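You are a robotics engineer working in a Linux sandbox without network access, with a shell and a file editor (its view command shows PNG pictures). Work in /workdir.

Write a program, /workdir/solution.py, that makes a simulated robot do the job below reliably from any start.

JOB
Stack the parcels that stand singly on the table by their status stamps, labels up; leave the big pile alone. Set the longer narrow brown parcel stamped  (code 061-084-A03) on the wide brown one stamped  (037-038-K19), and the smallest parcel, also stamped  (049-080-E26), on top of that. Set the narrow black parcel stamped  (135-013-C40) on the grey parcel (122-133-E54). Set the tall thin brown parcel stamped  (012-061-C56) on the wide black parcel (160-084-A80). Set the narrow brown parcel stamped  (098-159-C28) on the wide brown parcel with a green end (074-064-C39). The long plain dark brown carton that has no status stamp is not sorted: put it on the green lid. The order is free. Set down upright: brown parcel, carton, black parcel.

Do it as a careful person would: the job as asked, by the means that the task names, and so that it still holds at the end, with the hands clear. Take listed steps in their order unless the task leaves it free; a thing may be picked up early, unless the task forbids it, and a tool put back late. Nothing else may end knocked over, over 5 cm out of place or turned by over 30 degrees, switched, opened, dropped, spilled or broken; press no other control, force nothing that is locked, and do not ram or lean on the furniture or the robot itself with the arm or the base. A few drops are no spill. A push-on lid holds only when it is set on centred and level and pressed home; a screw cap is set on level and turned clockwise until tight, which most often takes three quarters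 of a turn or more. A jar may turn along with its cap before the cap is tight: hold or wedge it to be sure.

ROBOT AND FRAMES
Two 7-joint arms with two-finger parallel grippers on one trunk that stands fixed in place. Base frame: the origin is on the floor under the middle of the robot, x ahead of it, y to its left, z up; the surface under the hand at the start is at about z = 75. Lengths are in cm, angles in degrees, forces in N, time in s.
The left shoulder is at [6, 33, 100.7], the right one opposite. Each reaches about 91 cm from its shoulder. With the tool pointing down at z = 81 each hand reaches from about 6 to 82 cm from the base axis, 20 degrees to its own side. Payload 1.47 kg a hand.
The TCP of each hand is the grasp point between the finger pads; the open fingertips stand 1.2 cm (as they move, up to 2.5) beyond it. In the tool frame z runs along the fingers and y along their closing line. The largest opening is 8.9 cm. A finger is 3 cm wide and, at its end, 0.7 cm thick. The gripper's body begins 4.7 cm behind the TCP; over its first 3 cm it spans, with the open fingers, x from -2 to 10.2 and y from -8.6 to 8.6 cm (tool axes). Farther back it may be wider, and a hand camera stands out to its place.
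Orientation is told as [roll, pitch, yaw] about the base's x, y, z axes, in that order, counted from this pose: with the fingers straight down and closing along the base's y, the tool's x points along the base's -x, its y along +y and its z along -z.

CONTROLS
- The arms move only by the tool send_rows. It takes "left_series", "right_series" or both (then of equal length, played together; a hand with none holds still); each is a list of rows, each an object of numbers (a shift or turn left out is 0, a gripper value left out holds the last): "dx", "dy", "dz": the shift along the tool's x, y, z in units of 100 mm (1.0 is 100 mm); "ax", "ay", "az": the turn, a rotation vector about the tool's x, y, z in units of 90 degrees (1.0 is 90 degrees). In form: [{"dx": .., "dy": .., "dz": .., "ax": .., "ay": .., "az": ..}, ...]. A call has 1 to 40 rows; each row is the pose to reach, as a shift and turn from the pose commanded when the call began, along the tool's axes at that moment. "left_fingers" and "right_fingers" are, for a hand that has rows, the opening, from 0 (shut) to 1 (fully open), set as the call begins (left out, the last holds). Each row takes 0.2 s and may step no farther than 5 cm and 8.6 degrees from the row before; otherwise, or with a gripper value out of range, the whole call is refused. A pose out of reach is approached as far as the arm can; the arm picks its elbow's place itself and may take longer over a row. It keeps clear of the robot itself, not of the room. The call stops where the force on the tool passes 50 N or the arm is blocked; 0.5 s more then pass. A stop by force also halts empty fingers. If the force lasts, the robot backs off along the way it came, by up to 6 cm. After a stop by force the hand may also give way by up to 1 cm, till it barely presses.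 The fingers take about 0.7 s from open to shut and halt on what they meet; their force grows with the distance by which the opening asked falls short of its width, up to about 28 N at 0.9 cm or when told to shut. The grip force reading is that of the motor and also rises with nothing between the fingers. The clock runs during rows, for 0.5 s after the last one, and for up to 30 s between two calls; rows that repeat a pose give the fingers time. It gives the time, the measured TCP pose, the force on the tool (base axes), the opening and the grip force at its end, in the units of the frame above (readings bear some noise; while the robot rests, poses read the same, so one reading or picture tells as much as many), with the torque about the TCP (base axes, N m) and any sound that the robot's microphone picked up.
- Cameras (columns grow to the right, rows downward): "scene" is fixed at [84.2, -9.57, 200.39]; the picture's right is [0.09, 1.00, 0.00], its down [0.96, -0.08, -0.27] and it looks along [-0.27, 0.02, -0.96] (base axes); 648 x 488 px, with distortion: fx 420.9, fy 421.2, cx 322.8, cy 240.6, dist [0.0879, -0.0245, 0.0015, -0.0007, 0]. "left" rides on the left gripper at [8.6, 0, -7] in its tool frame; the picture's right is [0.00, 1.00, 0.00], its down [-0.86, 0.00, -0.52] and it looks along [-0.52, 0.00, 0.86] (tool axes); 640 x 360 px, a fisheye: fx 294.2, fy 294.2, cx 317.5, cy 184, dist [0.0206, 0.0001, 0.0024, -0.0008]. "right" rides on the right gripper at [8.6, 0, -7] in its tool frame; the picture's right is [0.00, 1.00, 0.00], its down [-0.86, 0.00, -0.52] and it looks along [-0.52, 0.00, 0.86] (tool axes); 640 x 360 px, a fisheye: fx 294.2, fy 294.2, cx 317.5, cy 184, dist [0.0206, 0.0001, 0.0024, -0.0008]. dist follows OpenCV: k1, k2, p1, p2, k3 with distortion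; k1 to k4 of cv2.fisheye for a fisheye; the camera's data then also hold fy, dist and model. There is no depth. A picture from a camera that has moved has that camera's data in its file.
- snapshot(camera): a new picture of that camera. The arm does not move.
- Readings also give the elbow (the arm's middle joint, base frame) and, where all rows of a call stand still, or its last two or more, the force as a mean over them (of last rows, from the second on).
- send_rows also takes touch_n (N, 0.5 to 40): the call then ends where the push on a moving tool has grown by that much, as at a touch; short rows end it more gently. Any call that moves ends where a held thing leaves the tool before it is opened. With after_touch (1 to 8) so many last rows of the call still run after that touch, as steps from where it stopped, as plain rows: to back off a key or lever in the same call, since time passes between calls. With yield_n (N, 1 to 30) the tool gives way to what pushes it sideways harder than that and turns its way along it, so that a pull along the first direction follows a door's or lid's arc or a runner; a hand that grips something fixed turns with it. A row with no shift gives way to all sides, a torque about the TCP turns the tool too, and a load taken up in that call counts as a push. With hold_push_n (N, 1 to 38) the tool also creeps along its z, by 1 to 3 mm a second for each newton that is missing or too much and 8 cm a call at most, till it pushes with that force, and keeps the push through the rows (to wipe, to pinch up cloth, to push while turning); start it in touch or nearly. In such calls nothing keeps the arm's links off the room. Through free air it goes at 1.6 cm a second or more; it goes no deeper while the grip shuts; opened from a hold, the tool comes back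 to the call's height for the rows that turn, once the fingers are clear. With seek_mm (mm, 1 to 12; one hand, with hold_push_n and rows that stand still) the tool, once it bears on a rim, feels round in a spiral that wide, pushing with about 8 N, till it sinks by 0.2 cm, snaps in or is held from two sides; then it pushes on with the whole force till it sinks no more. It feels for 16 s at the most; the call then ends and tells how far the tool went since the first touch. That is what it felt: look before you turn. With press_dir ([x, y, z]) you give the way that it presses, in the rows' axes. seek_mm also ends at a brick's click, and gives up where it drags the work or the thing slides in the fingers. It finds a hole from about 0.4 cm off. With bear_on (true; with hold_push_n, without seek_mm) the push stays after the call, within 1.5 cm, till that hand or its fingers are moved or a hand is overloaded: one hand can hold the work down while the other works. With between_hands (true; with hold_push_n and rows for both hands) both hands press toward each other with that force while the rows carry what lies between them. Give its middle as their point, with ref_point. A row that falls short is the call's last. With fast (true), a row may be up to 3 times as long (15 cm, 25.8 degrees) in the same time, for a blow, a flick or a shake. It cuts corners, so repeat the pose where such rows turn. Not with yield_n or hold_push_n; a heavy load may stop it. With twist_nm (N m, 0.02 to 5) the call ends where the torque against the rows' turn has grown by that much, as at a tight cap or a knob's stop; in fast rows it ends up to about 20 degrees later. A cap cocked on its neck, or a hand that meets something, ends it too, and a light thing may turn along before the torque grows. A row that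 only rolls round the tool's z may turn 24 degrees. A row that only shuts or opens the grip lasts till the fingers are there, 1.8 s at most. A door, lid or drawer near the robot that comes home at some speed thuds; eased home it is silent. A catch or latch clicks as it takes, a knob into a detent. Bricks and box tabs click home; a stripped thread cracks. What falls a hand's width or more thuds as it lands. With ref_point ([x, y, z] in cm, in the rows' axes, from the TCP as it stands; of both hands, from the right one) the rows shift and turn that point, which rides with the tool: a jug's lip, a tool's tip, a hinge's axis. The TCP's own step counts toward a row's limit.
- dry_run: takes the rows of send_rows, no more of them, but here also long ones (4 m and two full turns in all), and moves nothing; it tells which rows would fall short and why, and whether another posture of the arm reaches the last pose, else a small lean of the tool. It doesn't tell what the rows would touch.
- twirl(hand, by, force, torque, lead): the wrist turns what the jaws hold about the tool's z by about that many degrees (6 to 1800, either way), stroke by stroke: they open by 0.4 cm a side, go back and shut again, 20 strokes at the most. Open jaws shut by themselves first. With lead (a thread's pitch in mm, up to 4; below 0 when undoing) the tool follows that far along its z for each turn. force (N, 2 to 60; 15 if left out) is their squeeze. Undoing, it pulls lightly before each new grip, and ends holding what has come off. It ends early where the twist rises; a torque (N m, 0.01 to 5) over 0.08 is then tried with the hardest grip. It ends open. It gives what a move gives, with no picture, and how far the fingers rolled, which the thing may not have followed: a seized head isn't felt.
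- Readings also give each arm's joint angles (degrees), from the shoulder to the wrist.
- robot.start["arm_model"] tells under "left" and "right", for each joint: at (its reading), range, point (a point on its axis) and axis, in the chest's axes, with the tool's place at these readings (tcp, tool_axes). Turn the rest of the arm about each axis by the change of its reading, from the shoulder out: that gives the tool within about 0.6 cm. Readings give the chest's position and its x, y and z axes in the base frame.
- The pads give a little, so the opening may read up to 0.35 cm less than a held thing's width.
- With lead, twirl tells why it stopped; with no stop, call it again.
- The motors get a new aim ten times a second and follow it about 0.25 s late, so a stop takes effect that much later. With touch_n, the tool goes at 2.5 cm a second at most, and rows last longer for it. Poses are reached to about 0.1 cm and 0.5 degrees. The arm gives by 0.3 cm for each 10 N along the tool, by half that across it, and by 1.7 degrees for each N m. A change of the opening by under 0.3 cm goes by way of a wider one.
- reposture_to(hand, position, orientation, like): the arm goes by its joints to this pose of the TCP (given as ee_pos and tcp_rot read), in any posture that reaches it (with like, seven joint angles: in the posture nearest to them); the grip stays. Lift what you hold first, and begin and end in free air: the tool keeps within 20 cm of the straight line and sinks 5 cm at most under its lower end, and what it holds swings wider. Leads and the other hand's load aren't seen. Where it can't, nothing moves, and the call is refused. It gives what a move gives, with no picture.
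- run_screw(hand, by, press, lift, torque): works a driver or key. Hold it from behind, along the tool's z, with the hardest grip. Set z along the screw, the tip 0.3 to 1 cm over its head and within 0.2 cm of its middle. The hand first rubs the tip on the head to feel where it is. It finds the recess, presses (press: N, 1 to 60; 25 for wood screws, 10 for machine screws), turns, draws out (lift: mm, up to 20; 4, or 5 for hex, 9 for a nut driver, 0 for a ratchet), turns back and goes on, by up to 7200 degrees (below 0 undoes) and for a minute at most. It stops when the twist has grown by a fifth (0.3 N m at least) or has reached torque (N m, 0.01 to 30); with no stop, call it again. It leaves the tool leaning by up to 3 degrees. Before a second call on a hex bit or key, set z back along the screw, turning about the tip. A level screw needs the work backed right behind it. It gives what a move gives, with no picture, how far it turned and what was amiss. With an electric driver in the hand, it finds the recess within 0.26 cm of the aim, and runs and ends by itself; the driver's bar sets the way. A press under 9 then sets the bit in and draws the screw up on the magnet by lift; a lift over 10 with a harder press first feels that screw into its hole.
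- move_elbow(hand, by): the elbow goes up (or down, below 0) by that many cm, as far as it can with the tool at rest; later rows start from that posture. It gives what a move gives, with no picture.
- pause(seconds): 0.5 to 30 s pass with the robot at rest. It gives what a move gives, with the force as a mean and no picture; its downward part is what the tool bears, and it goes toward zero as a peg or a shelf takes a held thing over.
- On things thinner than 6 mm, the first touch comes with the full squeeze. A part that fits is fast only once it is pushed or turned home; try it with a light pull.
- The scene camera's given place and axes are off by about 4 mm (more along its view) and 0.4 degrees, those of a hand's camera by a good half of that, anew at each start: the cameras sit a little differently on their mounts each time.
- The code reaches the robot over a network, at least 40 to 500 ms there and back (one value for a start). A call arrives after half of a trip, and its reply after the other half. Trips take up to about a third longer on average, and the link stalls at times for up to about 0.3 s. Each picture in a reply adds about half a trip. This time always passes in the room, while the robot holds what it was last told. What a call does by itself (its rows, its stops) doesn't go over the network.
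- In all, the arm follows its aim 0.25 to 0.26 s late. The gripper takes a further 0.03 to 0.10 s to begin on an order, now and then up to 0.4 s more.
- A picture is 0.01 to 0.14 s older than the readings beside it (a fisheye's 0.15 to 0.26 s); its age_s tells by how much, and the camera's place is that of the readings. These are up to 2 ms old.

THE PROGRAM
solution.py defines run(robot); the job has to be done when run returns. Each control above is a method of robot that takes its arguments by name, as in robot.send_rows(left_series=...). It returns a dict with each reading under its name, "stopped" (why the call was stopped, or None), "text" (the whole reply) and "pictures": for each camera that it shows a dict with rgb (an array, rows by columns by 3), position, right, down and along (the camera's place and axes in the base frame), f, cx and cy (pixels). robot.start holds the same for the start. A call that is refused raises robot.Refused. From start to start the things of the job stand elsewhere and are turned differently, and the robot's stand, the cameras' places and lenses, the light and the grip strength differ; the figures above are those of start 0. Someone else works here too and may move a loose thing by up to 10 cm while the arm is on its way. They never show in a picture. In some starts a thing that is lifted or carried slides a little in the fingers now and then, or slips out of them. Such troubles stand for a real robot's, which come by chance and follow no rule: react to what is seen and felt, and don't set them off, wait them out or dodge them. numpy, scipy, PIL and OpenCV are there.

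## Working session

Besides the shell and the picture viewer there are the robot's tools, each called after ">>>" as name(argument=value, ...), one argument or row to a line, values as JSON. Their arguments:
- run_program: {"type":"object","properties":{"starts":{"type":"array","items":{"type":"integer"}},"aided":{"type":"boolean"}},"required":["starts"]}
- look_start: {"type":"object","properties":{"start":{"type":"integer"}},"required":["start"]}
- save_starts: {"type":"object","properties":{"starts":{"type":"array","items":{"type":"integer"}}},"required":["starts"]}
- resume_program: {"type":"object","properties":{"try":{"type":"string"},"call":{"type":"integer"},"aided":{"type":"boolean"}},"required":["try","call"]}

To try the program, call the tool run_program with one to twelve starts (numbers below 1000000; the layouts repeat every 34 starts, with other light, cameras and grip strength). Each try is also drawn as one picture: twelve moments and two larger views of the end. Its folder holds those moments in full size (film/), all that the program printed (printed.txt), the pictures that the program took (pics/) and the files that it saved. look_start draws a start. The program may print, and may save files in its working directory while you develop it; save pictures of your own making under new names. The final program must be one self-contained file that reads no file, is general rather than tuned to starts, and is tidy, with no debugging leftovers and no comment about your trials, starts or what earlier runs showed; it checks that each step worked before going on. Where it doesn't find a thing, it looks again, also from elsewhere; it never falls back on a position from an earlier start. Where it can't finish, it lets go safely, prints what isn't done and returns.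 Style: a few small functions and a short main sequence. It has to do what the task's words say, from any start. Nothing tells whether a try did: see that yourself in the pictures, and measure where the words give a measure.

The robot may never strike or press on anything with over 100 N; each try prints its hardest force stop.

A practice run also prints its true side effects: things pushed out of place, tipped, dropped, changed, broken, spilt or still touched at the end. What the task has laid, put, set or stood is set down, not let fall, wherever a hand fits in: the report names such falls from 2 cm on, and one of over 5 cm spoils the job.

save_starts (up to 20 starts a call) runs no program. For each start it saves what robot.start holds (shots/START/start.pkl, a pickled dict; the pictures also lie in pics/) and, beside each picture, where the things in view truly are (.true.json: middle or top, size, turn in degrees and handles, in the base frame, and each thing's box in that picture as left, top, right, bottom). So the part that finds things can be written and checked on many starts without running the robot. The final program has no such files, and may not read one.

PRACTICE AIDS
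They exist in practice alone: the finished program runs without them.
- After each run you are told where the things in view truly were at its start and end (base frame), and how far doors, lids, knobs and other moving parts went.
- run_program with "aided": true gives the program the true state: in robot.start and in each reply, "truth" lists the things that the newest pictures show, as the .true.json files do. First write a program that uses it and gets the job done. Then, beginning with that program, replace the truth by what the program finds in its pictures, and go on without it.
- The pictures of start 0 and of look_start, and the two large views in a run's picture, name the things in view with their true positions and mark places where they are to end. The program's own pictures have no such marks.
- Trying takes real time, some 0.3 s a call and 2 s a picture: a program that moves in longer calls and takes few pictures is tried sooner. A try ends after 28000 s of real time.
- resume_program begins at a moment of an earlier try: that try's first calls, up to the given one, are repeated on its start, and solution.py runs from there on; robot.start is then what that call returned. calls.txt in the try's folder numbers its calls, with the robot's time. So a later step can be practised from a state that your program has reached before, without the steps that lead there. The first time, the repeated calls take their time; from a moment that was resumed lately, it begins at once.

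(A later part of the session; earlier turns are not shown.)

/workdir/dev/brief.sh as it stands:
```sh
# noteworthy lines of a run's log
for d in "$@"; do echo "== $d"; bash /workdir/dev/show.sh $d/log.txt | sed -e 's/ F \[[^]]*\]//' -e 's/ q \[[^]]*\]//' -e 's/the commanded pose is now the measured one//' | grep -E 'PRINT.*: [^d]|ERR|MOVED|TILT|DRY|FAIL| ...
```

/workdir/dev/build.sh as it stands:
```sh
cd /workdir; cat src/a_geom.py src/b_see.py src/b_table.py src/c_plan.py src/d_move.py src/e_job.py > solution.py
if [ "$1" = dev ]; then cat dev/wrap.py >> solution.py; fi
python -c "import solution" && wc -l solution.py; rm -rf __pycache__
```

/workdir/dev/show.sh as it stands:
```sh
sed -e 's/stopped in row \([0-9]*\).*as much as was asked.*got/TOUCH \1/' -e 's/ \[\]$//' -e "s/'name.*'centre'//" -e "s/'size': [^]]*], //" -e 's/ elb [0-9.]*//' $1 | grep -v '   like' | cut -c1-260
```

```bash
cd /workdir && cat src/c_plan* src/d_move* src/e_job*
```

```text
SHOULDER = {'left': np.array([6, 33, 100.7]), 'right': np.array([6, -33, 100.7])}
WRIST_BACK, WRIST_ASIDE = 24.7, 7.6
NEAREST, FARTHEST = 18.0, 63.9
CAMERA_AHEAD = np.diag([1., -1, -1])
FINGERS = np.array([(x, s * 5.2, z, .7) for s in (-1, 1) for x in (-.8, .8) for z in (.9, -.8, -2.5)]
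                   + [(0, s * y, z, .9) for s in (-1, 1) for y, z in ((5.8, -4), (6.8, -5.4), (7.7, -6.8))])
PALM = np.array([(x, y, -5.2, .5) for x in np.linspace(-1.7, 1.7, 5) for y in np.linspace(-4.5, 4.5, 5)]
                + [(s * x, y, z, 1.1) for s in (-1, 1) for y in (-4, 0, 4) for x, z in ((1.8, -8), (2.5, -13))]
                + [(-5.2, y, z, .6) for y in (-1.2, 1.2) for z in (-9, -11.5)]
                + [(9.2, 0, -8.5, 2.2)] + [(0, 0, z, 4.5) for z in (-19, -24, -29)])
HAND = np.vstack([FINGERS, PALM])
Plan = namedtuple('Plan', 'cost name hand grip goal base')


def wrist(hand, tool):
    back = tool[:3, 3] - WRIST_BACK * tool[:3, 2]
    aside = SHOULDER[hand] - back
    aside -= tool[:3, 2] * (aside @ tool[:3, 2])
    return back + WRIST_ASIDE * aside / np.linalg.norm(aside)


def stretch(hand, tool):
    return np.linalg.norm(wrist(hand, tool) - SHOULDER[hand])


def azimuth(hand, tool):
    return bearing(tool[:3, 3] - WRIST_BACK * tool[:3, 2] - SHOULDER[hand])


def twist(hand, tool):
    """How far the camera's side of the hand is turned from the direction in which the arm reaches."""
    return wrap(bearing(tool[:3, 1]) + 90 - azimuth(hand, tool))


def arm_balls(hand, tool):
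    joint = wrist(hand, tool)
    arm = [(*(joint + share * (SHOULDER[hand] + 8 * Z - joint)), 6.5) for share in np.linspace(0, .7, 8)]
    return np.vstack([np.c_[apply(tool, HAND[:, :3]), HAND[:, 3]], arm])


def room(balls, things):
    """The least gap between the balls (x, y, z, radius) and the things."""
    return min((distance(balls[:, :3], name, pose) - balls[:, 3]).min() for name, pose in things.items())


def effort(hand, tool, things, headroom=3):
    """The cost of having the tool here; infinite where it can't be."""
    spans = [stretch(hand, raised(tool, by)) for by in (0, headroom)]
    turned = abs(twist(hand, tool))
    if min(spans) < NEAREST or max(spans) > FARTHEST or turned > 165:
        return np.inf
    gap = room(arm_balls(hand, tool), things)
    if gap < .2:
        return np.inf
    return (3 * max(0, 2 - gap) ** 2 + (turned / 130) ** 3 + .5 * max(0, max(spans) - 62)
            + .04 * max(0, 28 - min(spans)) ** 2)


def grips(name):
    """Ways to hold a thing across its width, as (cost, the tool's pose in the thing's frame)."""
    length, _, height = SIZE[name]
    for lean, back in itertools.product((-22, -11, 0, 12, 24, 33, 40, 46, 52), (-3, -1.5, 0, 1.5, 3, 4, 5)):
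        fitting = []
        for depth in (3.4, 2.8, 2.2, 1.7, 1.3, .9, .6):
            grip = frame([-back, 0, height / 2 - depth], spin(Y, -lean) @ CAMERA_AHEAD)
            gap = (distance(apply(grip, PALM[:, :3]), name, np.eye(4)) - PALM[:, 3]).min()
            if gap > .45 and abs(back) < length / 2 - 2 and (not fitting or depth == 1.3):
                fitting.append(((lean / 30) ** 2 + (back / 2.2) ** 2 + (3.4 - depth) ** 2 / 4, grip))
        yield from fitting


def seats(name, hand, things):
    """Poses of a thing on its base, as (cost, pose): best in the middle and in line with it."""
    base = GOES_ON[name]
    middle, yaw = things[base][:3, 3], bearing(things[base][:3, 0])
    outward = bearing(middle - SHOULDER[hand])
    give = 3 if base == 'lid' else 1
    for heading in [yaw, yaw + 180] + [outward + by for by in range(-40, 41, 10)]:
        askew = abs(np.sin(np.radians(heading - yaw)))
        for nearer in (0, 1, 2):
            x, y, _ = middle - give * nearer * spin(Z, outward) @ X
            seat = upright(name, x, y, heading, top_of(base, things[base]))
            if rests_on(name, seat, base, things[base], .4):
                yield nearer ** 2 + (askew > .01) * .3 + askew * (8 if base in GOES_ON else 2.5) / give, seat


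def best_goal(hand, grip, goals, things, headroom):
    """The cheapest of the goals, (cost, pose) in rising order, for a thing that is held so."""
    best, chosen = np.inf, None
    for cost, goal in goals:
        if cost >= best:
            break
        cost += effort(hand, goal @ grip, things, headroom)
        if cost < best:
            best, chosen = cost, goal
    return best, chosen


def outline(name):
    length, width, height = SIZE[name] / 2
    return np.array([(x, y, z) for x in np.linspace(-length, length, 7) for y in (-width, 0, width)
                     for z in (-height, 0, height)])


def free_spots(name, things):
    """Poses on the bare table, among the other things but clear of them."""
    area = cv2.convexHull(np.float32([pose[:2, 3] for pose in things.values()]))
    for x, y in itertools.product(range(30, 85, 5), range(-60, 61, 5)):
        if cv2.pointPolygonTest(area, (x, y), True) > 0:
            for yaw in range(0, 180, 30):
                spot = upright(name, x, y, yaw)
                points = apply(spot, outline(name))
                if room(np.c_[points, np.zeros(len(points))], without(things, name)) > 2.5:
                    yield spot


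def plans(name, things):
    """The ways to move a thing, cheapest first: onto its base, or to a spot where it can be taken better."""
    others = without(things, name)
    headroom = 11 if name in GOES_ON.values() else 3
    takes, sets, found = [], [], []
    for hand in SHOULDER:
        goals = cheapest(seats(name, hand, things))
        for cost, grip in grips(name):
            to_set, goal = best_goal(hand, grip, goals, others, headroom)
            sets.append((cost + to_set, hand, grip))
            for end in ENDS:
                to_take = cost + effort(hand, things[name] @ end @ grip, others, 10)
                takes.append((to_take, hand, grip, end))
                if goal is not None:
                    found.append(Plan(to_take + to_set, name, hand, end @ grip, goal @ end, GOES_ON[name]))
    if min((plan.cost for plan in found), default=np.inf) > 7 and cheapest(sets):
        sets = cheapest(sets)[:5]
        onward = [(min(cost + effort(hand, spot @ end @ grip, others, 10) for cost, hand, grip in sets for end in ENDS), spot)
                  for spot in free_spots(name, things)]
        goals = cheapest((cost + np.linalg.norm((spot - things[name])[:2, 3]) / 40, spot @ end) for cost, spot in onward for end in ENDS)
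        for to_take, hand, grip, end in cheapest(takes)[:8]:
            to_set, goal = best_goal(hand, grip, goals, others, 10)
            if goal is not None:
                found.append(Plan(3 + to_take + to_set, name, hand, end @ grip, goal @ end, None))
    return cheapest(found)


DOWN = np.diag([-1., 1, -1])
SIDE = {'left': 1, 'right': -1}
TRAVEL = 112.0
SAG = 5.5
FINGERTIPS = 3.6


def between(start, end, share):
    turn = Rotation.from_matrix(start[:3, :3].T @ end[:3, :3]).as_rotvec()
    return frame(start[:3, 3] + share * (end[:3, 3] - start[:3, 3]),
                 start[:3, :3] @ Rotation.from_rotvec(share * turn).as_matrix())


def as_rows(start, poses):
    steps = [np.linalg.inv(start) @ pose for pose in poses]
    return [dict(zip(('dx', 'dy', 'dz', 'ax', 'ay', 'az'),
                     map(float, [*step[:3, 3] / 10, *Rotation.from_matrix(step[:3, :3]).as_rotvec(degrees=True) / 90])))
            for step in steps]


def paced(path, step):
    """Poses along a path, at most step cm and twice that in degrees apart, starting and ending gently."""
    marks = np.cumsum([0] + [max(far / step, angle / (2 * step), 1e-6) for far, angle in map(apart, path, path[1:])])
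    count = int(np.ceil(marks[-1])) + 2
    speeds = np.minimum(1, np.minimum(np.arange(1, count + 1), np.arange(count, 0, -1)) / 2)
    places = np.interp(np.cumsum(speeds) / speeds.sum() * marks[-1], marks, np.arange(len(path)))
    return [between(path[int(k)], path[min(int(k) + 1, len(path) - 1)], k % 1) for k in places]


class Arms:
    def __init__(self, robot):
        self.robot, self.now, self.parked = robot, robot.start, set()

    def tool(self, hand):
        turn = Rotation.from_euler('xyz', self.now[hand + '_tcp_rot'], degrees=True).as_matrix()
        return frame(self.now[hand + '_ee_pos'], turn @ DOWN)

    def gap(self, hand):
        return self.now[hand + '_finger_gap']

    def follow(self, hand, *path, step=3.5, **options):
        """Moves the tool through the poses; tells whether it came to the end without a stop."""
        poses = paced([self.tool(hand), *path], step)
        self.parked.discard(hand)
        for part in np.array_split(np.array(poses), (len(poses) + 39) // 40):
            self.now = self.robot.send_rows(**{hand + '_series': as_rows(self.tool(hand), part)}, **options)
            if self.now['stopped']:
                return False
        return apart(self.tool(hand), path[-1])[0] < 1

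    def reaches(self, hand, path):
        return 'fall short' not in self.robot.dry_run(**{hand + '_series': as_rows(self.tool(hand), path)})['text']

    def holds(self, hand, name):
        return -1.2 < self.gap(hand) - SIZE[name][1] < .7

    def fingers(self, hand, opening):
        self.now = self.robot.send_rows(**{hand + '_series': [{}] * 4, hand + '_fingers': opening})

    def let_go(self, hand):
        if self.gap(hand) < 8.5:
            self.fingers(hand, 1)

    def rise(self, hand):
        """Up to the travelling height, drawing in where the arm is too stretched for that."""
        tool = self.tool(hand)
        if tool[2, 3] < TRAVEL - 1:
            self.follow(hand, *[within_reach(hand, raised(tool, by)) for by in np.linspace(0, TRAVEL - tool[2, 3], 8)[1:]], step=2.5)

    def reposture(self, hand, tool):
        like = [-SIDE[hand] * azimuth(hand, tool), -15, 0, 110, 0, 80, SIDE[hand] * twist(hand, tool)]
        self.parked.discard(hand)
        try:
            self.now = self.robot.reposture_to(
                hand=hand, position=tool[:3, 3].tolist(), like=[float(angle) for angle in like],
                orientation=Rotation.from_matrix(tool[:3, :3] @ DOWN).as_euler('xyz', degrees=True).tolist())
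        except self.robot.Refused:
            return False
        return apart(self.tool(hand), tool)[0] < 1

    def swing(self, hand, tool):
        """Takes the empty hand to a pose high over the table, elbow up; if need be, by way of a folded arm."""
        self.rise(hand)
        halfway = folded(hand, (azimuth(hand, self.tool(hand)) + azimuth(hand, tool)) / 2)
        return self.reposture(hand, tool) or self.reposture(hand, halfway) and self.reposture(hand, tool)

    def park(self, hand):
        """Out of the way of the other arm and of the scene camera's view."""
        if hand not in self.parked and self.swing(hand, folded(hand, SIDE[hand] * 65)):
            self.parked.add(hand)
        return hand in self.parked

    def hover(self, hand, tool):
        """Parks the other arm and takes this hand high over a pose."""
        other = 'left' if hand == 'right' else 'right'
        return self.park(other) and self.swing(hand, within_reach(hand, raised(tool, TRAVEL - tool[2, 3])))


def folded(hand, heading):
    return frame(SHOULDER[hand] + spin(Z, heading) @ [27, 0, 15], spin(Z, heading) @ CAMERA_AHEAD)


def within_reach(hand, tool):
    inward = -spin(Z, azimuth(hand, tool)) @ X
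    while stretch(hand, tool) > FARTHEST:
        tool = frame(.2 * inward) @ tool
    return tool


def depth(plan):
    """How far below the thing's top the grip is."""
    return SIZE[plan.name][2] / 2 - plan.grip[2, 3]


def gaps_beside(name, pose, things):
    """For each other thing, the level distance to this one's outline, whatever their heights."""
    points = apply(pose, outline(name))
    return np.array([distance(np.c_[points[:, :2], np.full(len(points), other[2, 3])], key, other).min() for key, other in things.items()])


def route(plan, start, things, bow, turning):
    """A way for the load, as (cost, tool poses): low, yet clear of all things even if the load sags in the fingers."""
    others, first, last = without(things, plan.name), start @ plan.grip, plan.goal @ plan.grip
    turn = twist(plan.hand, last) - twist(plan.hand, first) + wrap(azimuth(plan.hand, last) - azimuth(plan.hand, first))
    shares, chord = np.linspace(0, 1, 21), (plan.goal - start)[:3, 3] * [1, 1, 0]
    places = start[:3, 3] + np.outer(shares, chord) + np.outer(bow * np.sin(np.pi * shares), np.cross(Z, chord))
    poses = [frame(place, spin(Z, turn * share) @ start[:3, :3]) for place, share in zip(places, np.interp(shares, turning, (0, 1)))]
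    gaps = np.array([gaps_beside(plan.name, pose, others) for pose in poses])
    tops = np.array([top_of(name, pose) for name, pose in others.items()])
    floor = floor_of(plan.name, start)
    leeway = max(SAG, depth(plan) + FINGERTIPS)
    lifts = np.where(gaps < 2.5, tops, TABLE).max(1) + leeway - floor
    lifts[0] = max(lifts[0], leeway)
    for k, pose in enumerate(poses):
        while room(arm_balls(plan.hand, raised(pose, lifts[k]) @ plan.grip), others) < 1:
            lifts[k] += 1
    lifts = (lifts - 2 * np.maximum(0, abs(np.subtract.outer(range(21), range(21))) - 1)).max(1)
    tools = [raised(pose, lift) @ plan.grip for pose, lift in zip(poses, lifts)]
    spans = np.array([stretch(plan.hand, tool) for tool in tools])
    area = cv2.convexHull(np.float32([pose[:2, 3] for pose in things.values()] + [start[:2, 3]]))
    outside = np.array([max(0, -cv2.pointPolygonTest(area, place[:2], True)) for place in places])
    risks = lifts / 15 + 3 * ((gaps < 0) & (tops > TABLE + 3)).any(1) + outside ** 2 / 8
    rows = [max(far, angle / 2) for far, angle in map(apart, tools, tools[1:])]
    cost = risks[1:] @ rows + 4 * max(0, 26 - spans.min()) + 15 * max(0, spans.max() - FARTHEST)
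    return cost, [within_reach(plan.hand, tool) for tool in tools]


def carry_path(plan, start, things):
    """Tool poses from the lift to over the goal, as far as possible over bare table."""
    ways = itertools.product((0, -.15, .15, -.3, .3, -.5, .5), ((0, 1), (0, .4), (.3, .7), (.6, 1)))
    return cheapest(route(plan, start, things, *way) for way in ways)[0][1]


ATTEMPTS = 6


class Setback(Exception):
    """A step did not go as planned; the hand carries nothing."""


def require(condition, trouble):
    if not condition:
        raise Setback(trouble)


def survey(arms, table):
    """Finds every uncovered thing anew: from above with the arms parked, then from the hands' cameras."""
    for hand in SIDE:
        arms.park(hand)
    seen = table.look('scene', table.uncovered() | table.lost())
    table.forget(*table.uncovered() - seen)
    if table.lost():
        table.look('scene', table.lost())
    for hand, x in itertools.product(('right', 'left'), (35, 65)):
        if table.lost() and arms.hover(hand, frame([x, 25 * SIDE[hand], TRAVEL], spin(Y, -30) @ CAMERA_AHEAD)):
            table.look(hand, table.lost())


def next_plan(table, tried):
    """A plan for the first thing that is free to be moved, shunning grips that were tried before."""
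    for name, base in GOES_ON.items():
        free = name in table.uncovered() and (base in table.uncovered() or table.stacked(name, base, 1.15))
        if free and table.done(base) and not table.done(name) and len(tried[name]) < ATTEMPTS:
            start = table.things[name]
            options = cheapest((plan.cost + 2 * sum(shifted(start @ plan.grip, tool) < 2 for tool in tried[name]), plan)
                               for plan in plans(name, table.things))
            if options:
                tried[name].append(start @ options[0][1].grip)
                return options[0][1]


def take(arms, table, plan):
    """Comes down on the thing, looking twice on the way, and grips it."""
    hand, name, start = plan.hand, plan.name, table.things[plan.name]
    require(arms.hover(hand, start @ plan.grip), 'the hand did not get over it')
    for height in (11, depth(plan) + FINGERTIPS):
        require(arms.follow(hand, raised(table.things[name] @ plan.grip, height)), 'the hand was stopped over it')
        require(table.look(hand, [name]) and shifted(table.things[name], start) < 2, 'it is not where it was')
    tool = table.things[name] @ plan.grip
    arms.follow(hand, tool, step=.5, touch_n=6)
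    require(apart(arms.tool(hand), tool)[0] < 1.2, 'the fingers met something')
    arms.fingers(hand, 0)
    require(arms.holds(hand, name), 'the fingers did not shut on it')


def lower(arms, hand, tool):
    """Lowers the load gently until it stands; tells whether it met anything."""
    arms.follow(hand, raised(tool, -2.5), step=.2, touch_n=4)
    return bool(arms.now['stopped'])


def carry(arms, table, plan):
    """Takes the gripped thing to its goal and stands it there; if that fails, back to where it was."""
    hand, name = plan.hand, plan.name
    require(table.unchanged('scene', table.uncovered() - {name}), 'something has been moved')
    origin, goal = arms.tool(hand), plan.goal @ plan.grip
    path = carry_path(plan, table.things[name], table.things)
    require(arms.reaches(hand, path + [goal]), 'the way is out of reach')
    halt = max(1, sum(apart(tool, path[-1])[0] > 20 for tool in path))
    if (arms.follow(hand, path[0], step=2) and arms.follow(hand, *path[:halt], step=2.5)
            and table.unchanged('scene', {plan.base} & set(table.things))
            and arms.follow(hand, *path[halt:], step=2.5) and lower(arms, hand, goal)):
        require(arms.holds(hand, name), 'it slipped')
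        table.things[name] = plan.goal
        return
    require(arms.holds(hand, name), 'it slipped')
    come = np.argmin([apart(tool, arms.tool(hand))[0] for tool in path])
    arms.follow(hand, *path[come::-1], step=2.5)
    lower(arms, hand, origin)
    raise Setback('it had to be put back')


def run(robot):
    arms, table, tried = Arms(robot), Table(robot), {name: [] for name in GOES_ON}
    for hand in SIDE:
        arms.park(hand)
    table.look('scene', SIZE)
    table.align([robot.start['pictures'][hand] for hand in SIDE])
    survey(arms, table)
    while plan := next_plan(table, tried):
        try:
            take(arms, table, plan)
            carry(arms, table, plan)
        except Setback as trouble:
            print(f'{plan.name}: {trouble}')
            table.forget(plan.name)
        arms.let_go(plan.hand)
        survey(arms, table)
    for name, base in GOES_ON.items():
        print(f'{name} on {base}:', 'done' if table.done(name) else 'NOT DONE')
```

```bash
cd /workdir && bash dev/build.sh dev && cat dev/wrap.py
```

```text
907 solution.py


# ---- development logging (not part of the final program) ----
import json as _json, time as _time, traceback as _tb
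LOG, SHOTS, TRUE, STATE = [], [], {}, {}
def note(*a): LOG.append(' '.join(map(str, a)))
def _true(truth):
    out = {}
    for t in truth or []:
        for name, size in SIZE.items():
            if np.allclose(sorted(size[:2]) + [size[2]], sorted(t['size'][:2]) + [t['size'][2]], atol=.06):
                out[name] = (frame(t['centre'], spin(Z, t['yaw'] + 90 * (name == 'lid'))), t['tilt'])
    return out
class _Robot:
    def __init__(s, r): s.r = r
    def __getattr__(s, k): return getattr(s.r, k)
    def snapshot(s, camera):
        reply = s.r.snapshot(camera=camera); SHOTS.append(reply.get('truth')); TRUE.clear(); TRUE.update(_true(reply.get('truth'))); return reply
    def reposture_to(s, **k):
        try: return s.r.reposture_to(**k)
        except s.r.Refused as e: note('REFUSED FAIL', e, np.round(k['position']), np.round(k['like'])); raise
    def dry_run(s, **k):
        reply = s.r.dry_run(**k)
        if 'every row' not in reply['text']: note('DRY', reply['text'])
        return reply
def _log(tag, arms, hand, want):
    r = arms.now
    note('%s t%.0f %s' % (tag, r['time'], hand[0]), r[hand + '_ee_pos'], 'err %.2f %.1f' % apart(arms.tool(hand), want), 'F', r[hand + '_wrist_force'],
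         'gap', r[hand + '_finger_gap'], 'q', np.round(r[hand + '_joint angles']).astype(int).tolist(), r['stopped'] or '', [l for l in r['text'].split('\n') if 'sound' in l or 'hear' in l])
_follow, _swing, _fingers, _look, _sightings, _next, _run = Arms.follow, Arms.swing, Arms.fingers, Table.look, sightings, next_plan, run
def _f(s, hand, *path, **k):
    ok = _follow(s, hand, *path, **k); _log('follow', s, hand, path[-1]); return ok
def _s(s, hand, tool):
    ok = _swing(s, hand, tool); _log('swing' if ok else 'SWINGFAIL', s, hand, tool); return ok
def _g(s, hand, o):
    _fingers(s, hand, o); _log('fingers', s, hand, s.tool(hand))
def sightings(picture, name, things):
    out = list(_sightings(picture, name, things)); STATE[name] = out; return out
def _l(s, camera, names):
    names = sorted(names); before = dict(s.things); t0 = _time.process_time(); seen = _look(s, camera, names); out = []
    for n in names:
        if n not in seen:
            out.append(n + ':--'); continue
        p = s.things[n]; txt = '%s:%.0f' % (n, 100 * [l for l, q in STATE[n] if q is p][0])
        if n in before and shifted(p, before[n]) > 1.5: txt += '(MOVED %.1f)' % shifted(p, before[n])
        if n in TRUE:
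            q, tilt = TRUE[n]; e = min(shifted(p, q @ end) for end in (ENDS if n not in TOPS else ENDS[:1]))
            txt += '/%.1f' % e + '!ERR' * bool(e > 1.3) + ('(TILT %d)' % tilt) * (tilt > 1)
        out.append(txt)
    note('  look', camera, '%.1fs' % (_time.process_time() - t0), *out)
    return seen
def next_plan(table, tried):
    plan = _next(table, tried)
    if plan: note('PLAN', plan.name, plan.base, plan.hand, 'cost %.1f lean %.0f' % (plan.cost, np.degrees(np.arcsin(plan.grip[2, 0]))), np.round(plan.grip[:3, 3], 1), 'from', np.round(table.things[plan.name][:3, 3], 1), 'to', np.round(plan.goal[:3, 3], 1))
    return plan
Arms.follow, Arms.swing, Arms.fingers, Table.look = _f, _s, _g, _l
import builtins as _b
def print(*a):
    note('PRINT', *a)
    if not str(a[-1]) == 'done': _b.print(*a)
def run(robot):
    SHOTS.append(robot.start.get('truth'))
    try: _run(_Robot(robot))
    except Exception: note(_tb.format_exc()); raise
    finally:
        open('log.txt', 'w').write('\n'.join(LOG)); _json.dump(SHOTS, open('truths.json', 'w'))
```

>>> run_program(
  starts=[72,79,80,81,82,83,84,85,86,87,102,103],
  aided=true,
)

```text
start 72: the program ran to its end; ended at 397 s after 162 calls; force stops 0; side effects: none; picture: runs/012_start72/film.png
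truly, at the start (base frame, cm): parcel middle [49.3, -18.0, 78.7], turned 0.0 degrees; parcel middle [77.9, -4.0, 79.0], turned 173.0 degrees; parcel middle [31.4, 15.5, 79.0], turned -139.0 degrees; small carton middle [31.2, -55.3, 78.7], turned -175.0 degrees; storage bin lid middle [79.3, -43.4, 75.8], turned -84.0 degrees; parcel middle [30.1, -24.8, 79.5], turned 58.0 degrees; parcel middle [49.3, -33.7, 79.8], turned 82.0 degrees; parcel middle [28.2, -6.2, 82.2], turned 169.0 degrees; parcel middle [51.4, 2.5, 80.0], turned -108.0 degrees; parcel middle [33.0, 33.0, 78.7], turned 4.0 degrees; parcel middle [52.3, 22.0, 79.4], turned 0.0 degrees
truly, at the end (base frame, cm): parcel middle [78.1, -3.9, 86.7], turned -7.0 degrees; parcel middle [77.9, -4.0, 79.0], turned 173.0 degrees; parcel middle [78.2, -3.7, 94.5], turned 173.0 degrees; small carton middle [79.5, -43.6, 80.4], turned -173.0 degrees; storage bin lid middle [79.3, -43.4, 75.8], turned -84.0 degrees; parcel middle [49.4, -33.9, 89.2], turned 82.0 degrees; parcel middle [49.3, -33.7, 79.8], turned 82.0 degrees; parcel middle [51.4, 2.5, 92.2], turned -108.0 degrees; parcel middle [51.4, 2.5, 80.0], turned -108.0 degrees; parcel middle [52.3, 22.2, 87.6], turned 1.0 degrees; parcel middle [52.3, 22.0, 79.4], turned 0.0 degrees; parcel middle [60.1, 67.2, 114.4], turned -97.0 degrees
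A03: the way is out of reach
A03: the way is out of reach
C40: it slipped

start 79: the program ran to its end; ended at 590 s after 245 calls; force stops 0; side effects: none; picture: runs/012_start79/film.png
truly, at the start (base frame, cm): parcel middle [64.8, -13.3, 78.7], turned 175.0 degrees; parcel middle [88.6, -2.0, 79.0], turned -90.0 degrees; parcel middle [41.6, 11.7, 79.0], turned 109.0 degrees; small carton middle [42.7, -51.5, 78.7], turned 0.0 degrees; storage bin lid middle [93.9, -36.0, 75.8], turned -176.0 degrees; parcel middle [49.8, -24.4, 79.5], turned 0.0 degrees; parcel middle [51.8, -39.4, 79.8], turned 0.0 degrees; parcel middle [34.9, -8.5, 82.2], turned -138.0 degrees; parcel middle [69.6, 1.0, 80.0], turned 0.0 degrees; parcel middle [39.5, 29.6, 78.7], turned -129.0 degrees; parcel middle [68.9, 20.0, 79.4], turned -174.0 degrees
truly, at the end (base frame, cm): parcel middle [88.8, -1.7, 86.7], turned -150.0 degrees; parcel middle [88.6, -2.0, 79.0], turned -90.0 degrees; parcel middle [88.1, -2.1, 94.5], turned -150.0 degrees; small carton middle [48.3, -49.8, 78.7], turned 0.0 degrees; storage bin lid middle [93.9, -36.0, 75.8], turned -176.0 degrees; parcel middle [52.3, -39.6, 89.2], turned 0.0 degrees; parcel middle [51.8, -39.4, 79.8], turned 0.0 degrees; parcel middle [69.7, 1.0, 92.2], turned 0.0 degrees; parcel middle [69.6, 1.0, 80.0], turned 0.0 degrees; parcel middle [68.9, 19.8, 87.6], turned -173.0 degrees; parcel middle [68.9, 20.0, 79.4], turned -174.0 degrees; divider middle [83.5, 47.9, 78.6], turned -95.0 degrees; parcel middle [60.9, 68.9, 105.4], turned -86.0 degrees
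E26: it slipped
E26: it had to be put back
E26: the way is out of reach
carton: it slipped
carton on lid: NOT DONE

start 80: the program ran to its end; ended at 305 s after 119 calls; force stops 0; side effects: none; picture: runs/012_start80/film.png
truly, at the start (base frame, cm): parcel middle [48.9, 0.0, 78.7], turned 20.0 degrees; parcel middle [79.8, 14.0, 79.0], turned -124.0 degrees; parcel middle [33.9, 22.3, 79.0], turned -104.0 degrees; small carton middle [33.4, -40.0, 78.7], turned 90.0 degrees; storage bin lid middle [84.4, -28.0, 75.8], turned -46.0 degrees; parcel middle [30.9, -17.3, 79.5], turned -94.0 degrees; parcel middle [48.9, -28.6, 79.8], turned 130.0 degrees; parcel middle [30.4, 7.9, 82.2], turned -15.0 degrees; parcel middle [50.8, 16.0, 80.0], turned 0.0 degrees; parcel middle [27.8, 40.0, 78.7], turned 0.0 degrees; parcel middle [56.3, 32.2, 79.4], turned -113.0 degrees
truly, at the end (base frame, cm): parcel middle [79.4, 14.3, 86.7], turned 6.0 degrees; parcel middle [79.8, 14.0, 79.0], turned -124.0 degrees; parcel middle [79.1, 14.5, 94.5], turned 7.0 degrees; small carton middle [84.2, -28.4, 80.4], turned 44.0 degrees; storage bin lid middle [84.4, -28.0, 75.8], turned -46.0 degrees; parcel middle [48.3, -28.3, 89.2], turned 129.0 degrees; parcel middle [48.9, -28.6, 79.8], turned 130.0 degrees; parcel middle [50.3, 15.9, 92.2], turned 0.0 degrees; parcel middle [50.8, 16.0, 80.0], turned 0.0 degrees; parcel middle [56.1, 32.0, 87.6], turned 68.0 degrees; parcel middle [56.3, 32.2, 79.4], turned -113.0 degrees

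start 81: the program ran to its end; ended at 583 s after 259 calls; force stops 0; side effects: none; picture: runs/012_start81/film.png
truly, at the start (base frame, cm): parcel middle [58.0, -13.4, 78.7], turned 72.0 degrees; parcel middle [89.7, 3.4, 79.0], turned 11.0 degrees; parcel middle [41.7, 18.0, 79.0], turned -51.0 degrees; small carton middle [33.0, -39.8, 78.7], turned -176.0 degrees; storage bin lid middle [88.9, -32.9, 75.8], turned 90.0 degrees; parcel middle [37.0, -15.6, 79.5], turned 0.0 degrees; parcel middle [57.2, -37.9, 79.8], turned -113.0 degrees; parcel middle [39.7, 0.9, 82.2], turned 32.0 degrees; parcel middle [66.5, 7.5, 80.0], turned 18.0 degrees; parcel middle [37.0, 31.4, 78.7], turned 0.0 degrees; parcel middle [64.3, 26.7, 79.4], turned 32.0 degrees
truly, at the end (base frame, cm): parcel middle [89.6, 3.1, 86.7], turned 160.0 degrees; parcel middle [89.7, 3.4, 79.0], turned 11.0 degrees; parcel middle [89.6, 2.8, 94.5], turned 157.0 degrees; small carton middle [89.5, -33.0, 80.4], turned 180.0 degrees; storage bin lid middle [88.9, -32.9, 75.8], turned 90.0 degrees; parcel middle [57.2, -38.1, 89.2], turned 66.0 degrees; parcel middle [57.2, -37.9, 79.8], turned -113.0 degrees; parcel middle [66.1, 7.2, 92.2], turned -162.0 degrees; parcel middle [66.5, 7.5, 80.0], turned 18.0 degrees; parcel middle [63.8, 26.6, 87.6], turned 32.0 degrees; parcel middle [64.3, 26.7, 79.4], turned 32.0 degrees
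A03: it slipped
carton: it is not where it was
C28: it slipped
C28: it is not where it was
C56: it slipped
C56: it is not where it was
C40: it slipped

start 82: the program ran to its end; ended at 391 s after 153 calls; force stops 0; side effects: none; picture: runs/012_start82/film.png
truly, at the start (base frame, cm): parcel middle [57.8, 3.8, 78.7], turned -150.0 degrees; parcel middle [84.5, 16.0, 79.0], turned -96.0 degrees; parcel middle [32.4, 31.1, 79.0], turned -58.0 degrees; small carton middle [27.9, -38.0, 78.7], turned -179.0 degrees; storage bin lid middle [91.2, -31.3, 75.8], turned -40.0 degrees; parcel middle [34.9, -3.5, 79.5], turned -165.0 degrees; parcel middle [57.1, -16.3, 79.8], turned 9.0 degrees; parcel middle [35.1, 11.6, 82.2], turned -73.0 degrees; parcel middle [62.8, 23.3, 80.0], turned -159.0 degrees; parcel middle [36.4, 50.0, 78.7], turned 88.0 degrees; parcel middle [60.0, 38.7, 79.4], turned 0.0 degrees; parcel middle [60.1, 72.2, 114.4], turned -97.0 degrees; parcel middle [60.9, 73.9, 105.4], turned -86.0 degrees; parcel middle [60.4, 74.6, 96.5], turned -96.0 degrees
truly, at the end (base frame, cm): parcel middle [83.9, 16.4, 86.7], turned 158.0 degrees; parcel middle [84.5, 16.0, 79.0], turned -96.0 degrees; parcel middle [83.9, 16.5, 94.5], turned 159.0 degrees; small carton middle [88.0, -31.0, 80.4], turned -169.0 degrees; storage bin lid middle [91.2, -31.3, 75.8], turned -40.0 degrees; parcel middle [56.8, -16.0, 89.2], turned -172.0 degrees; parcel middle [57.1, -16.3, 79.8], turned 9.0 degrees; parcel middle [62.7, 23.6, 92.2], turned 21.0 degrees; parcel middle [62.8, 23.3, 80.0], turned -159.0 degrees; parcel middle [59.7, 38.9, 87.6], turned 0.0 degrees; parcel middle [60.0, 38.7, 79.4], turned 0.0 degrees
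E26: it slipped

start 83: the program ran to its end; ended at 458 s after 191 calls; force stops 0; side effects: none; picture: runs/012_start83/film.png
truly, at the start (base frame, cm): parcel middle [58.3, -3.3, 78.7], turned -128.0 degrees; parcel middle [89.4, 15.3, 79.0], turned 131.0 degrees; parcel middle [37.0, 25.8, 79.0], turned 0.0 degrees; small carton middle [45.7, -44.8, 78.7], turned -129.0 degrees; storage bin lid middle [91.3, -19.4, 75.8], turned 101.0 degrees; parcel middle [41.9, -13.6, 79.5], turned 96.0 degrees; parcel middle [55.4, -23.9, 79.8], turned -106.0 degrees; parcel middle [44.5, 12.9, 82.2], turned 85.0 degrees; parcel middle [66.2, 18.5, 80.0], turned -131.0 degrees; parcel middle [41.9, 40.8, 78.7], turned 9.0 degrees; parcel middle [60.0, 37.8, 79.4], turned 0.0 degrees
truly, at the end (base frame, cm): parcel middle [88.6, 15.4, 86.7], turned 158.0 degrees; parcel middle [89.4, 15.3, 79.0], turned 131.0 degrees; parcel middle [87.8, 15.4, 94.5], turned -21.0 degrees; small carton middle [87.9, -19.4, 80.4], turned -169.0 degrees; storage bin lid middle [91.3, -19.4, 75.8], turned 101.0 degrees; parcel middle [55.2, -23.9, 89.2], turned 74.0 degrees; parcel middle [55.4, -23.9, 79.8], turned -106.0 degrees; parcel middle [65.8, 18.5, 92.2], turned -130.0 degrees; parcel middle [66.2, 18.5, 80.0], turned -131.0 degrees; parcel middle [59.2, 37.7, 87.6], turned 1.0 degrees; parcel middle [60.0, 37.8, 79.4], turned 0.0 degrees
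A03: it is not where it was
E26: it slipped
C28: it slipped

start 84: the program ran to its end; ended at 295 s after 120 calls; force stops 0; side effects: none; picture: runs/012_start84/film.png
truly, at the start (base frame, cm): parcel middle [49.1, -10.6, 78.7], turned -71.0 degrees; parcel middle [83.6, 4.0, 79.0], turned -119.0 degrees; parcel middle [43.6, 19.1, 79.0], turned -164.0 degrees; small carton middle [33.5, -34.5, 78.7], turned 41.0 degrees; storage bin lid middle [87.4, -23.4, 75.8], turned -90.0 degrees; parcel middle [29.0, -15.9, 79.5], turned -41.0 degrees; parcel middle [53.0, -33.0, 79.8], turned -153.0 degrees; parcel middle [31.4, 1.9, 82.2], turned -90.0 degrees; parcel middle [63.7, 7.4, 80.0], turned -2.0 degrees; parcel middle [40.0, 36.3, 78.7], turned 66.0 degrees; parcel middle [63.5, 27.5, 79.4], turned -138.0 degrees
truly, at the end (base frame, cm): parcel middle [83.9, 3.9, 86.7], turned -20.0 degrees; parcel middle [83.6, 4.0, 79.0], turned -119.0 degrees; parcel middle [83.9, 3.9, 94.5], turned 160.0 degrees; small carton middle [87.4, -23.4, 80.4], turned -180.0 degrees; storage bin lid middle [87.4, -23.4, 75.8], turned -90.0 degrees; parcel middle [53.0, -33.2, 89.2], turned 27.0 degrees; parcel middle [53.0, -33.0, 79.8], turned -153.0 degrees; parcel middle [64.4, 7.3, 92.2], turned -2.0 degrees; parcel middle [63.7, 7.4, 80.0], turned -2.0 degrees; parcel middle [64.2, 27.5, 87.6], turned 42.0 degrees; parcel middle [63.5, 27.5, 79.4], turned -138.0 degrees

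start 85: the program ran to its end; ended at 336 s after 148 calls; force stops 0; side effects: none; picture: runs/012_start85/film.png
truly, at the start (base frame, cm): parcel middle [57.0, -18.6, 78.7], turned 0.0 degrees; parcel middle [79.0, -2.6, 79.0], turned -90.0 degrees; parcel middle [34.5, 11.7, 79.0], turned -8.0 degrees; small carton middle [27.8, -39.6, 78.7], turned -53.0 degrees; storage bin lid middle [90.3, -33.6, 75.8], turned 14.0 degrees; parcel middle [27.7, -22.9, 79.5], turned 171.0 degrees; parcel middle [55.9, -45.2, 79.8], turned -171.0 degrees; parcel middle [41.5, -7.0, 82.2], turned 61.0 degrees; parcel middle [60.0, 0.4, 80.0], turned 0.0 degrees; parcel middle [47.6, 25.6, 78.7], turned -119.0 degrees; parcel middle [65.9, 22.6, 79.4], turned 52.0 degrees
truly, at the end (base frame, cm): parcel middle [79.0, -2.5, 86.7], turned 43.0 degrees; parcel middle [79.0, -2.6, 79.0], turned -90.0 degrees; parcel middle [79.1, -2.4, 94.5], turned 44.0 degrees; small carton middle [32.7, -42.1, 78.7], turned -52.0 degrees; storage bin lid middle [90.3, -33.6, 75.8], turned 14.0 degrees; parcel middle [56.6, -45.1, 89.2], turned -171.0 degrees; parcel middle [55.9, -45.2, 79.8], turned -171.0 degrees; parcel middle [60.3, 0.0, 92.2], turned 0.0 degrees; parcel middle [60.0, 0.4, 80.0], turned 0.0 degrees; parcel middle [65.9, 22.4, 87.6], turned -128.0 degrees; parcel middle [65.9, 22.6, 79.4], turned 52.0 degrees
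carton: it is not where it was
carton on lid: NOT DONE

start 86: the program ran to its end; ended at 394 s after 163 calls; force stops 0; side effects: none; picture: runs/012_start86/film.png
truly, at the start (base frame, cm): parcel middle [61.3, -10.6, 78.7], turned 148.0 degrees; parcel middle [84.3, 1.2, 79.0], turned -106.0 degrees; parcel middle [30.3, 9.9, 79.0], turned 17.0 degrees; small carton middle [36.6, -45.7, 78.7], turned 83.0 degrees; storage bin lid middle [94.1, -36.2, 75.8], turned 103.0 degrees; parcel middle [32.9, -15.0, 79.5], turned 44.0 degrees; parcel middle [60.0, -29.2, 79.8], turned -9.0 degrees; parcel middle [40.4, -1.0, 82.2], turned 0.0 degrees; parcel middle [63.4, 6.0, 80.0], turned 0.0 degrees; parcel middle [45.4, 32.2, 78.7], turned 77.0 degrees; parcel middle [64.0, 24.3, 79.4], turned 176.0 degrees
truly, at the end (base frame, cm): parcel middle [84.5, 1.2, 86.7], turned -137.0 degrees; parcel middle [84.3, 1.2, 79.0], turned -105.0 degrees; parcel middle [85.0, 1.3, 94.5], turned 43.0 degrees; small carton middle [91.2, -36.2, 80.4], turned 13.0 degrees; storage bin lid middle [94.1, -36.2, 75.8], turned 103.0 degrees; parcel middle [60.1, -29.4, 89.2], turned -8.0 degrees; parcel middle [60.0, -29.2, 79.8], turned -9.0 degrees; parcel middle [63.4, 5.8, 92.2], turned 0.0 degrees; parcel middle [63.4, 6.0, 80.0], turned 0.0 degrees; parcel middle [64.2, 24.1, 87.6], turned -4.0 degrees; parcel middle [64.0, 24.3, 79.4], turned 176.0 degrees
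A03: it slipped
A03: it slipped
carton: it slipped

start 87: the program ran to its end; ended at 314 s after 138 calls; force stops 0; side effects: none; picture: runs/012_start87/film.png
truly, at the start (base frame, cm): parcel middle [49.8, -9.4, 78.7], turned 108.0 degrees; parcel middle [86.0, 5.2, 79.0], turned 172.0 degrees; parcel middle [36.8, 16.8, 79.0], turned 30.0 degrees; small carton middle [27.1, -32.3, 78.7], turned 103.0 degrees; storage bin lid middle [89.7, -25.3, 75.8], turned -11.0 degrees; parcel middle [32.8, -14.0, 79.5], turned 174.0 degrees; parcel middle [56.8, -30.6, 79.8], turned 147.0 degrees; parcel middle [37.0, 3.6, 82.2], turned 0.0 degrees; parcel middle [60.2, 12.8, 80.0], turned -114.0 degrees; parcel middle [38.8, 40.8, 78.7], turned -129.0 degrees; parcel middle [61.0, 33.1, 79.4], turned 161.0 degrees
truly, at the end (base frame, cm): parcel middle [85.8, 5.4, 86.7], turned 171.0 degrees; parcel middle [86.0, 5.2, 79.0], turned 172.0 degrees; parcel middle [85.5, 5.3, 94.5], turned 170.0 degrees; small carton middle [90.0, -25.2, 80.4], turned 25.0 degrees; storage bin lid middle [89.7, -25.3, 75.8], turned -12.0 degrees; parcel middle [56.9, -30.8, 89.2], turned 146.0 degrees; parcel middle [56.8, -30.6, 79.8], turned 147.0 degrees; parcel middle [60.0, 12.4, 92.2], turned 64.0 degrees; parcel middle [60.2, 12.8, 80.0], turned -114.0 degrees; parcel middle [60.7, 33.2, 87.6], turned 161.0 degrees; parcel middle [61.0, 33.1, 79.4], turned 161.0 degrees

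start 102: the program ran to its end; ended at 275 s after 119 calls; force stops 0; side effects: none; picture: runs/012_start102/film.png
truly, at the start (base frame, cm): parcel middle [48.6, -14.7, 78.7], turned -170.0 degrees; parcel middle [80.0, -1.5, 79.0], turned -120.0 degrees; parcel middle [35.9, 11.3, 79.0], turned -114.0 degrees; small carton middle [28.3, -36.4, 78.7], turned 17.0 degrees; storage bin lid middle [79.6, -32.7, 75.8], turned 85.0 degrees; parcel middle [29.2, -22.0, 79.5], turned 0.0 degrees; parcel middle [50.4, -44.6, 79.8], turned -133.0 degrees; parcel middle [29.5, -7.8, 82.2], turned -58.0 degrees; parcel middle [52.2, 1.0, 80.0], turned 0.0 degrees; parcel middle [32.2, 34.9, 78.7], turned 80.0 degrees; parcel middle [54.3, 29.6, 79.4], turned 25.0 degrees
truly, at the end (base frame, cm): parcel middle [80.1, -1.4, 86.7], turned -137.0 degrees; parcel middle [80.0, -1.5, 79.0], turned -120.0 degrees; parcel middle [80.0, -1.5, 94.5], turned -137.0 degrees; small carton middle [80.4, -32.8, 80.4], turned 175.0 degrees; storage bin lid middle [79.6, -32.7, 75.8], turned 85.0 degrees; parcel middle [50.7, -44.8, 89.2], turned 47.0 degrees; parcel middle [50.4, -44.6, 79.8], turned -133.0 degrees; parcel middle [52.1, 0.9, 92.2], turned 0.0 degrees; parcel middle [52.2, 1.0, 80.0], turned 0.0 degrees; parcel middle [54.5, 29.9, 87.6], turned 26.0 degrees; parcel middle [54.3, 29.6, 79.4], turned 25.0 degrees

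start 103: the program ran to its end; ended at 541 s after 241 calls; force stops 0; side effects: parcel process tipped; picture: runs/012_start103/film.png
truly, at the start (base frame, cm): parcel middle [55.1, -19.8, 78.7], turned 51.0 degrees; parcel middle [79.0, -3.1, 79.0], turned -90.0 degrees; parcel middle [41.6, 12.0, 79.0], turned 32.0 degrees; small carton middle [35.2, -47.5, 78.7], turned 102.0 degrees; storage bin lid middle [96.1, -46.5, 75.8], turned -42.0 degrees; parcel middle [36.6, -21.6, 79.5], turned 171.0 degrees; parcel middle [53.9, -48.4, 79.8], turned -159.0 degrees; parcel middle [30.0, -5.4, 82.2], turned 32.0 degrees; parcel middle [60.0, -0.1, 80.0], turned 0.0 degrees; parcel middle [27.7, 22.9, 78.7], turned 93.0 degrees; parcel middle [62.3, 16.7, 79.4], turned 167.0 degrees
truly, at the end (base frame, cm): parcel middle [78.3, -3.0, 86.7], turned 52.0 degrees; parcel middle [79.0, -3.1, 79.0], turned -90.0 degrees; parcel middle [77.4, -2.9, 94.5], turned 52.0 degrees; small carton middle [93.1, -46.1, 80.4], turned -9.0 degrees; storage bin lid middle [96.1, -46.5, 75.8], turned -42.0 degrees; parcel middle [53.3, -48.8, 89.2], turned -159.0 degrees; parcel middle [53.9, -48.4, 79.8], turned -159.0 degrees; parcel middle [40.1, -15.1, 78.5], turned -5.0 degrees; parcel middle [60.0, -0.1, 80.0], turned 0.0 degrees; parcel middle [61.4, 16.5, 87.6], turned -11.0 degrees; parcel middle [62.3, 16.7, 79.4], turned 167.0 degrees; parcel middle [60.1, 62.2, 114.4], turned -97.0 degrees; parcel middle [60.9, 63.9, 105.4], turned -86.0 degrees; parcel middle [74.7, 64.3, 113.3], turned -89.0 degrees; parcel middle [75.0, 63.9, 104.2], turned -90.0 degrees; parcel middle [71.9, 64.1, 123.6], turned -89.0 degrees
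carton: the fingers met something
C28: it slipped
C56: it slipped
C40: the fingers met something
C40: the fingers met something
C40: the fingers met something
C40: the fingers met something
C56 on A80: NOT DONE
```

```bash
cd /workdir && bash dev/brief.sh runs/012_start79 runs/012_start85 runs/012_start103 runs/012_start72
```

```text
== runs/012_start79
follow t149 r [57.04, -7.8, 96.51] err 11.12 4.1 gap 0.0 stopped in row 13 (right hand): the held thing left the tool; 
PRINT E26: it slipped
PRINT E26: it had to be put back
DRY right hand would fall short: row 21, 22 (row 21: joint 1 at its end (1 is at the shoulder); short by 0.9 cm and 0.0 degrees; another posture of the arm reaches the last pose)
PRINT E26: the way is out of reach
follow t360 r [54.97, -46.96, 95.57] err 16.02 0.3 gap 0.0 stopped in row 9 (right hand): the held thing left the tool;  ['heard: thud']
PRINT carton: it slipped
PRINT carton on lid: NOT DONE
== runs/012_start85
PRINT carton: it is not where it was
PRINT carton on lid: NOT DONE
== runs/012_start103
REFUSED FAIL it found no way there; nothing moved [ 40.  11. 112.] [ 57. -15.   0. 110.   0.  80.  24.]
PRINT carton: the fingers met something
follow t205 r [40.52, 20.33, 91.79] err 1.49 7.4 gap 0.0 stopped in row 24 (right hand): the held thing left the tool;  ['heard: thud']
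PRINT C28: it slipped
follow t277 r [41.72, -11.59, 103.18] err 0.14 0.3 gap 0.0 stopped in row 9 (right hand): the held thing left the tool;  ['heard: thud']
PRINT C56: it slipped
  look scene 3.1s C40:83(MOVED 4.4)/0.4 C56:-- 
PRINT C40: the fingers met something
PRINT C40: the fingers met something
PRINT C40: the fingers met something
PRINT C40: the fingers met something
PRINT C56 on A80: NOT DONE
== runs/012_start72
  look scene 24.6s A03:95/1.3!ERR A80:94/1.4!ERR C28:92/1.6!ERR C39:87/1.4!ERR C40:87/1.5!ERR C56:90/1.4!ERR E26:88/1.5!ERR carton:69/1.7!ERR 
DRY right hand would fall short: row 15 (row 15: the arm is stretched; short by 1.7 cm and 234.0 degrees; another posture of the arm reaches the last pose)
PRINT A03: the way is out of reach
DRY right hand would fall short: row 15 (row 15: the arm is stretched; short by 1.4 cm and 244.0 degrees; another posture of the arm reaches the last pose)
PRINT A03: the way is out of reach
follow t348 r [44.76, -31.51, 97.37] err 5.16 0.1 gap 0.01 stopped in row 11 (right hand): the held thing left the tool;  ['heard: thud']
PRINT C40: it slipped
```

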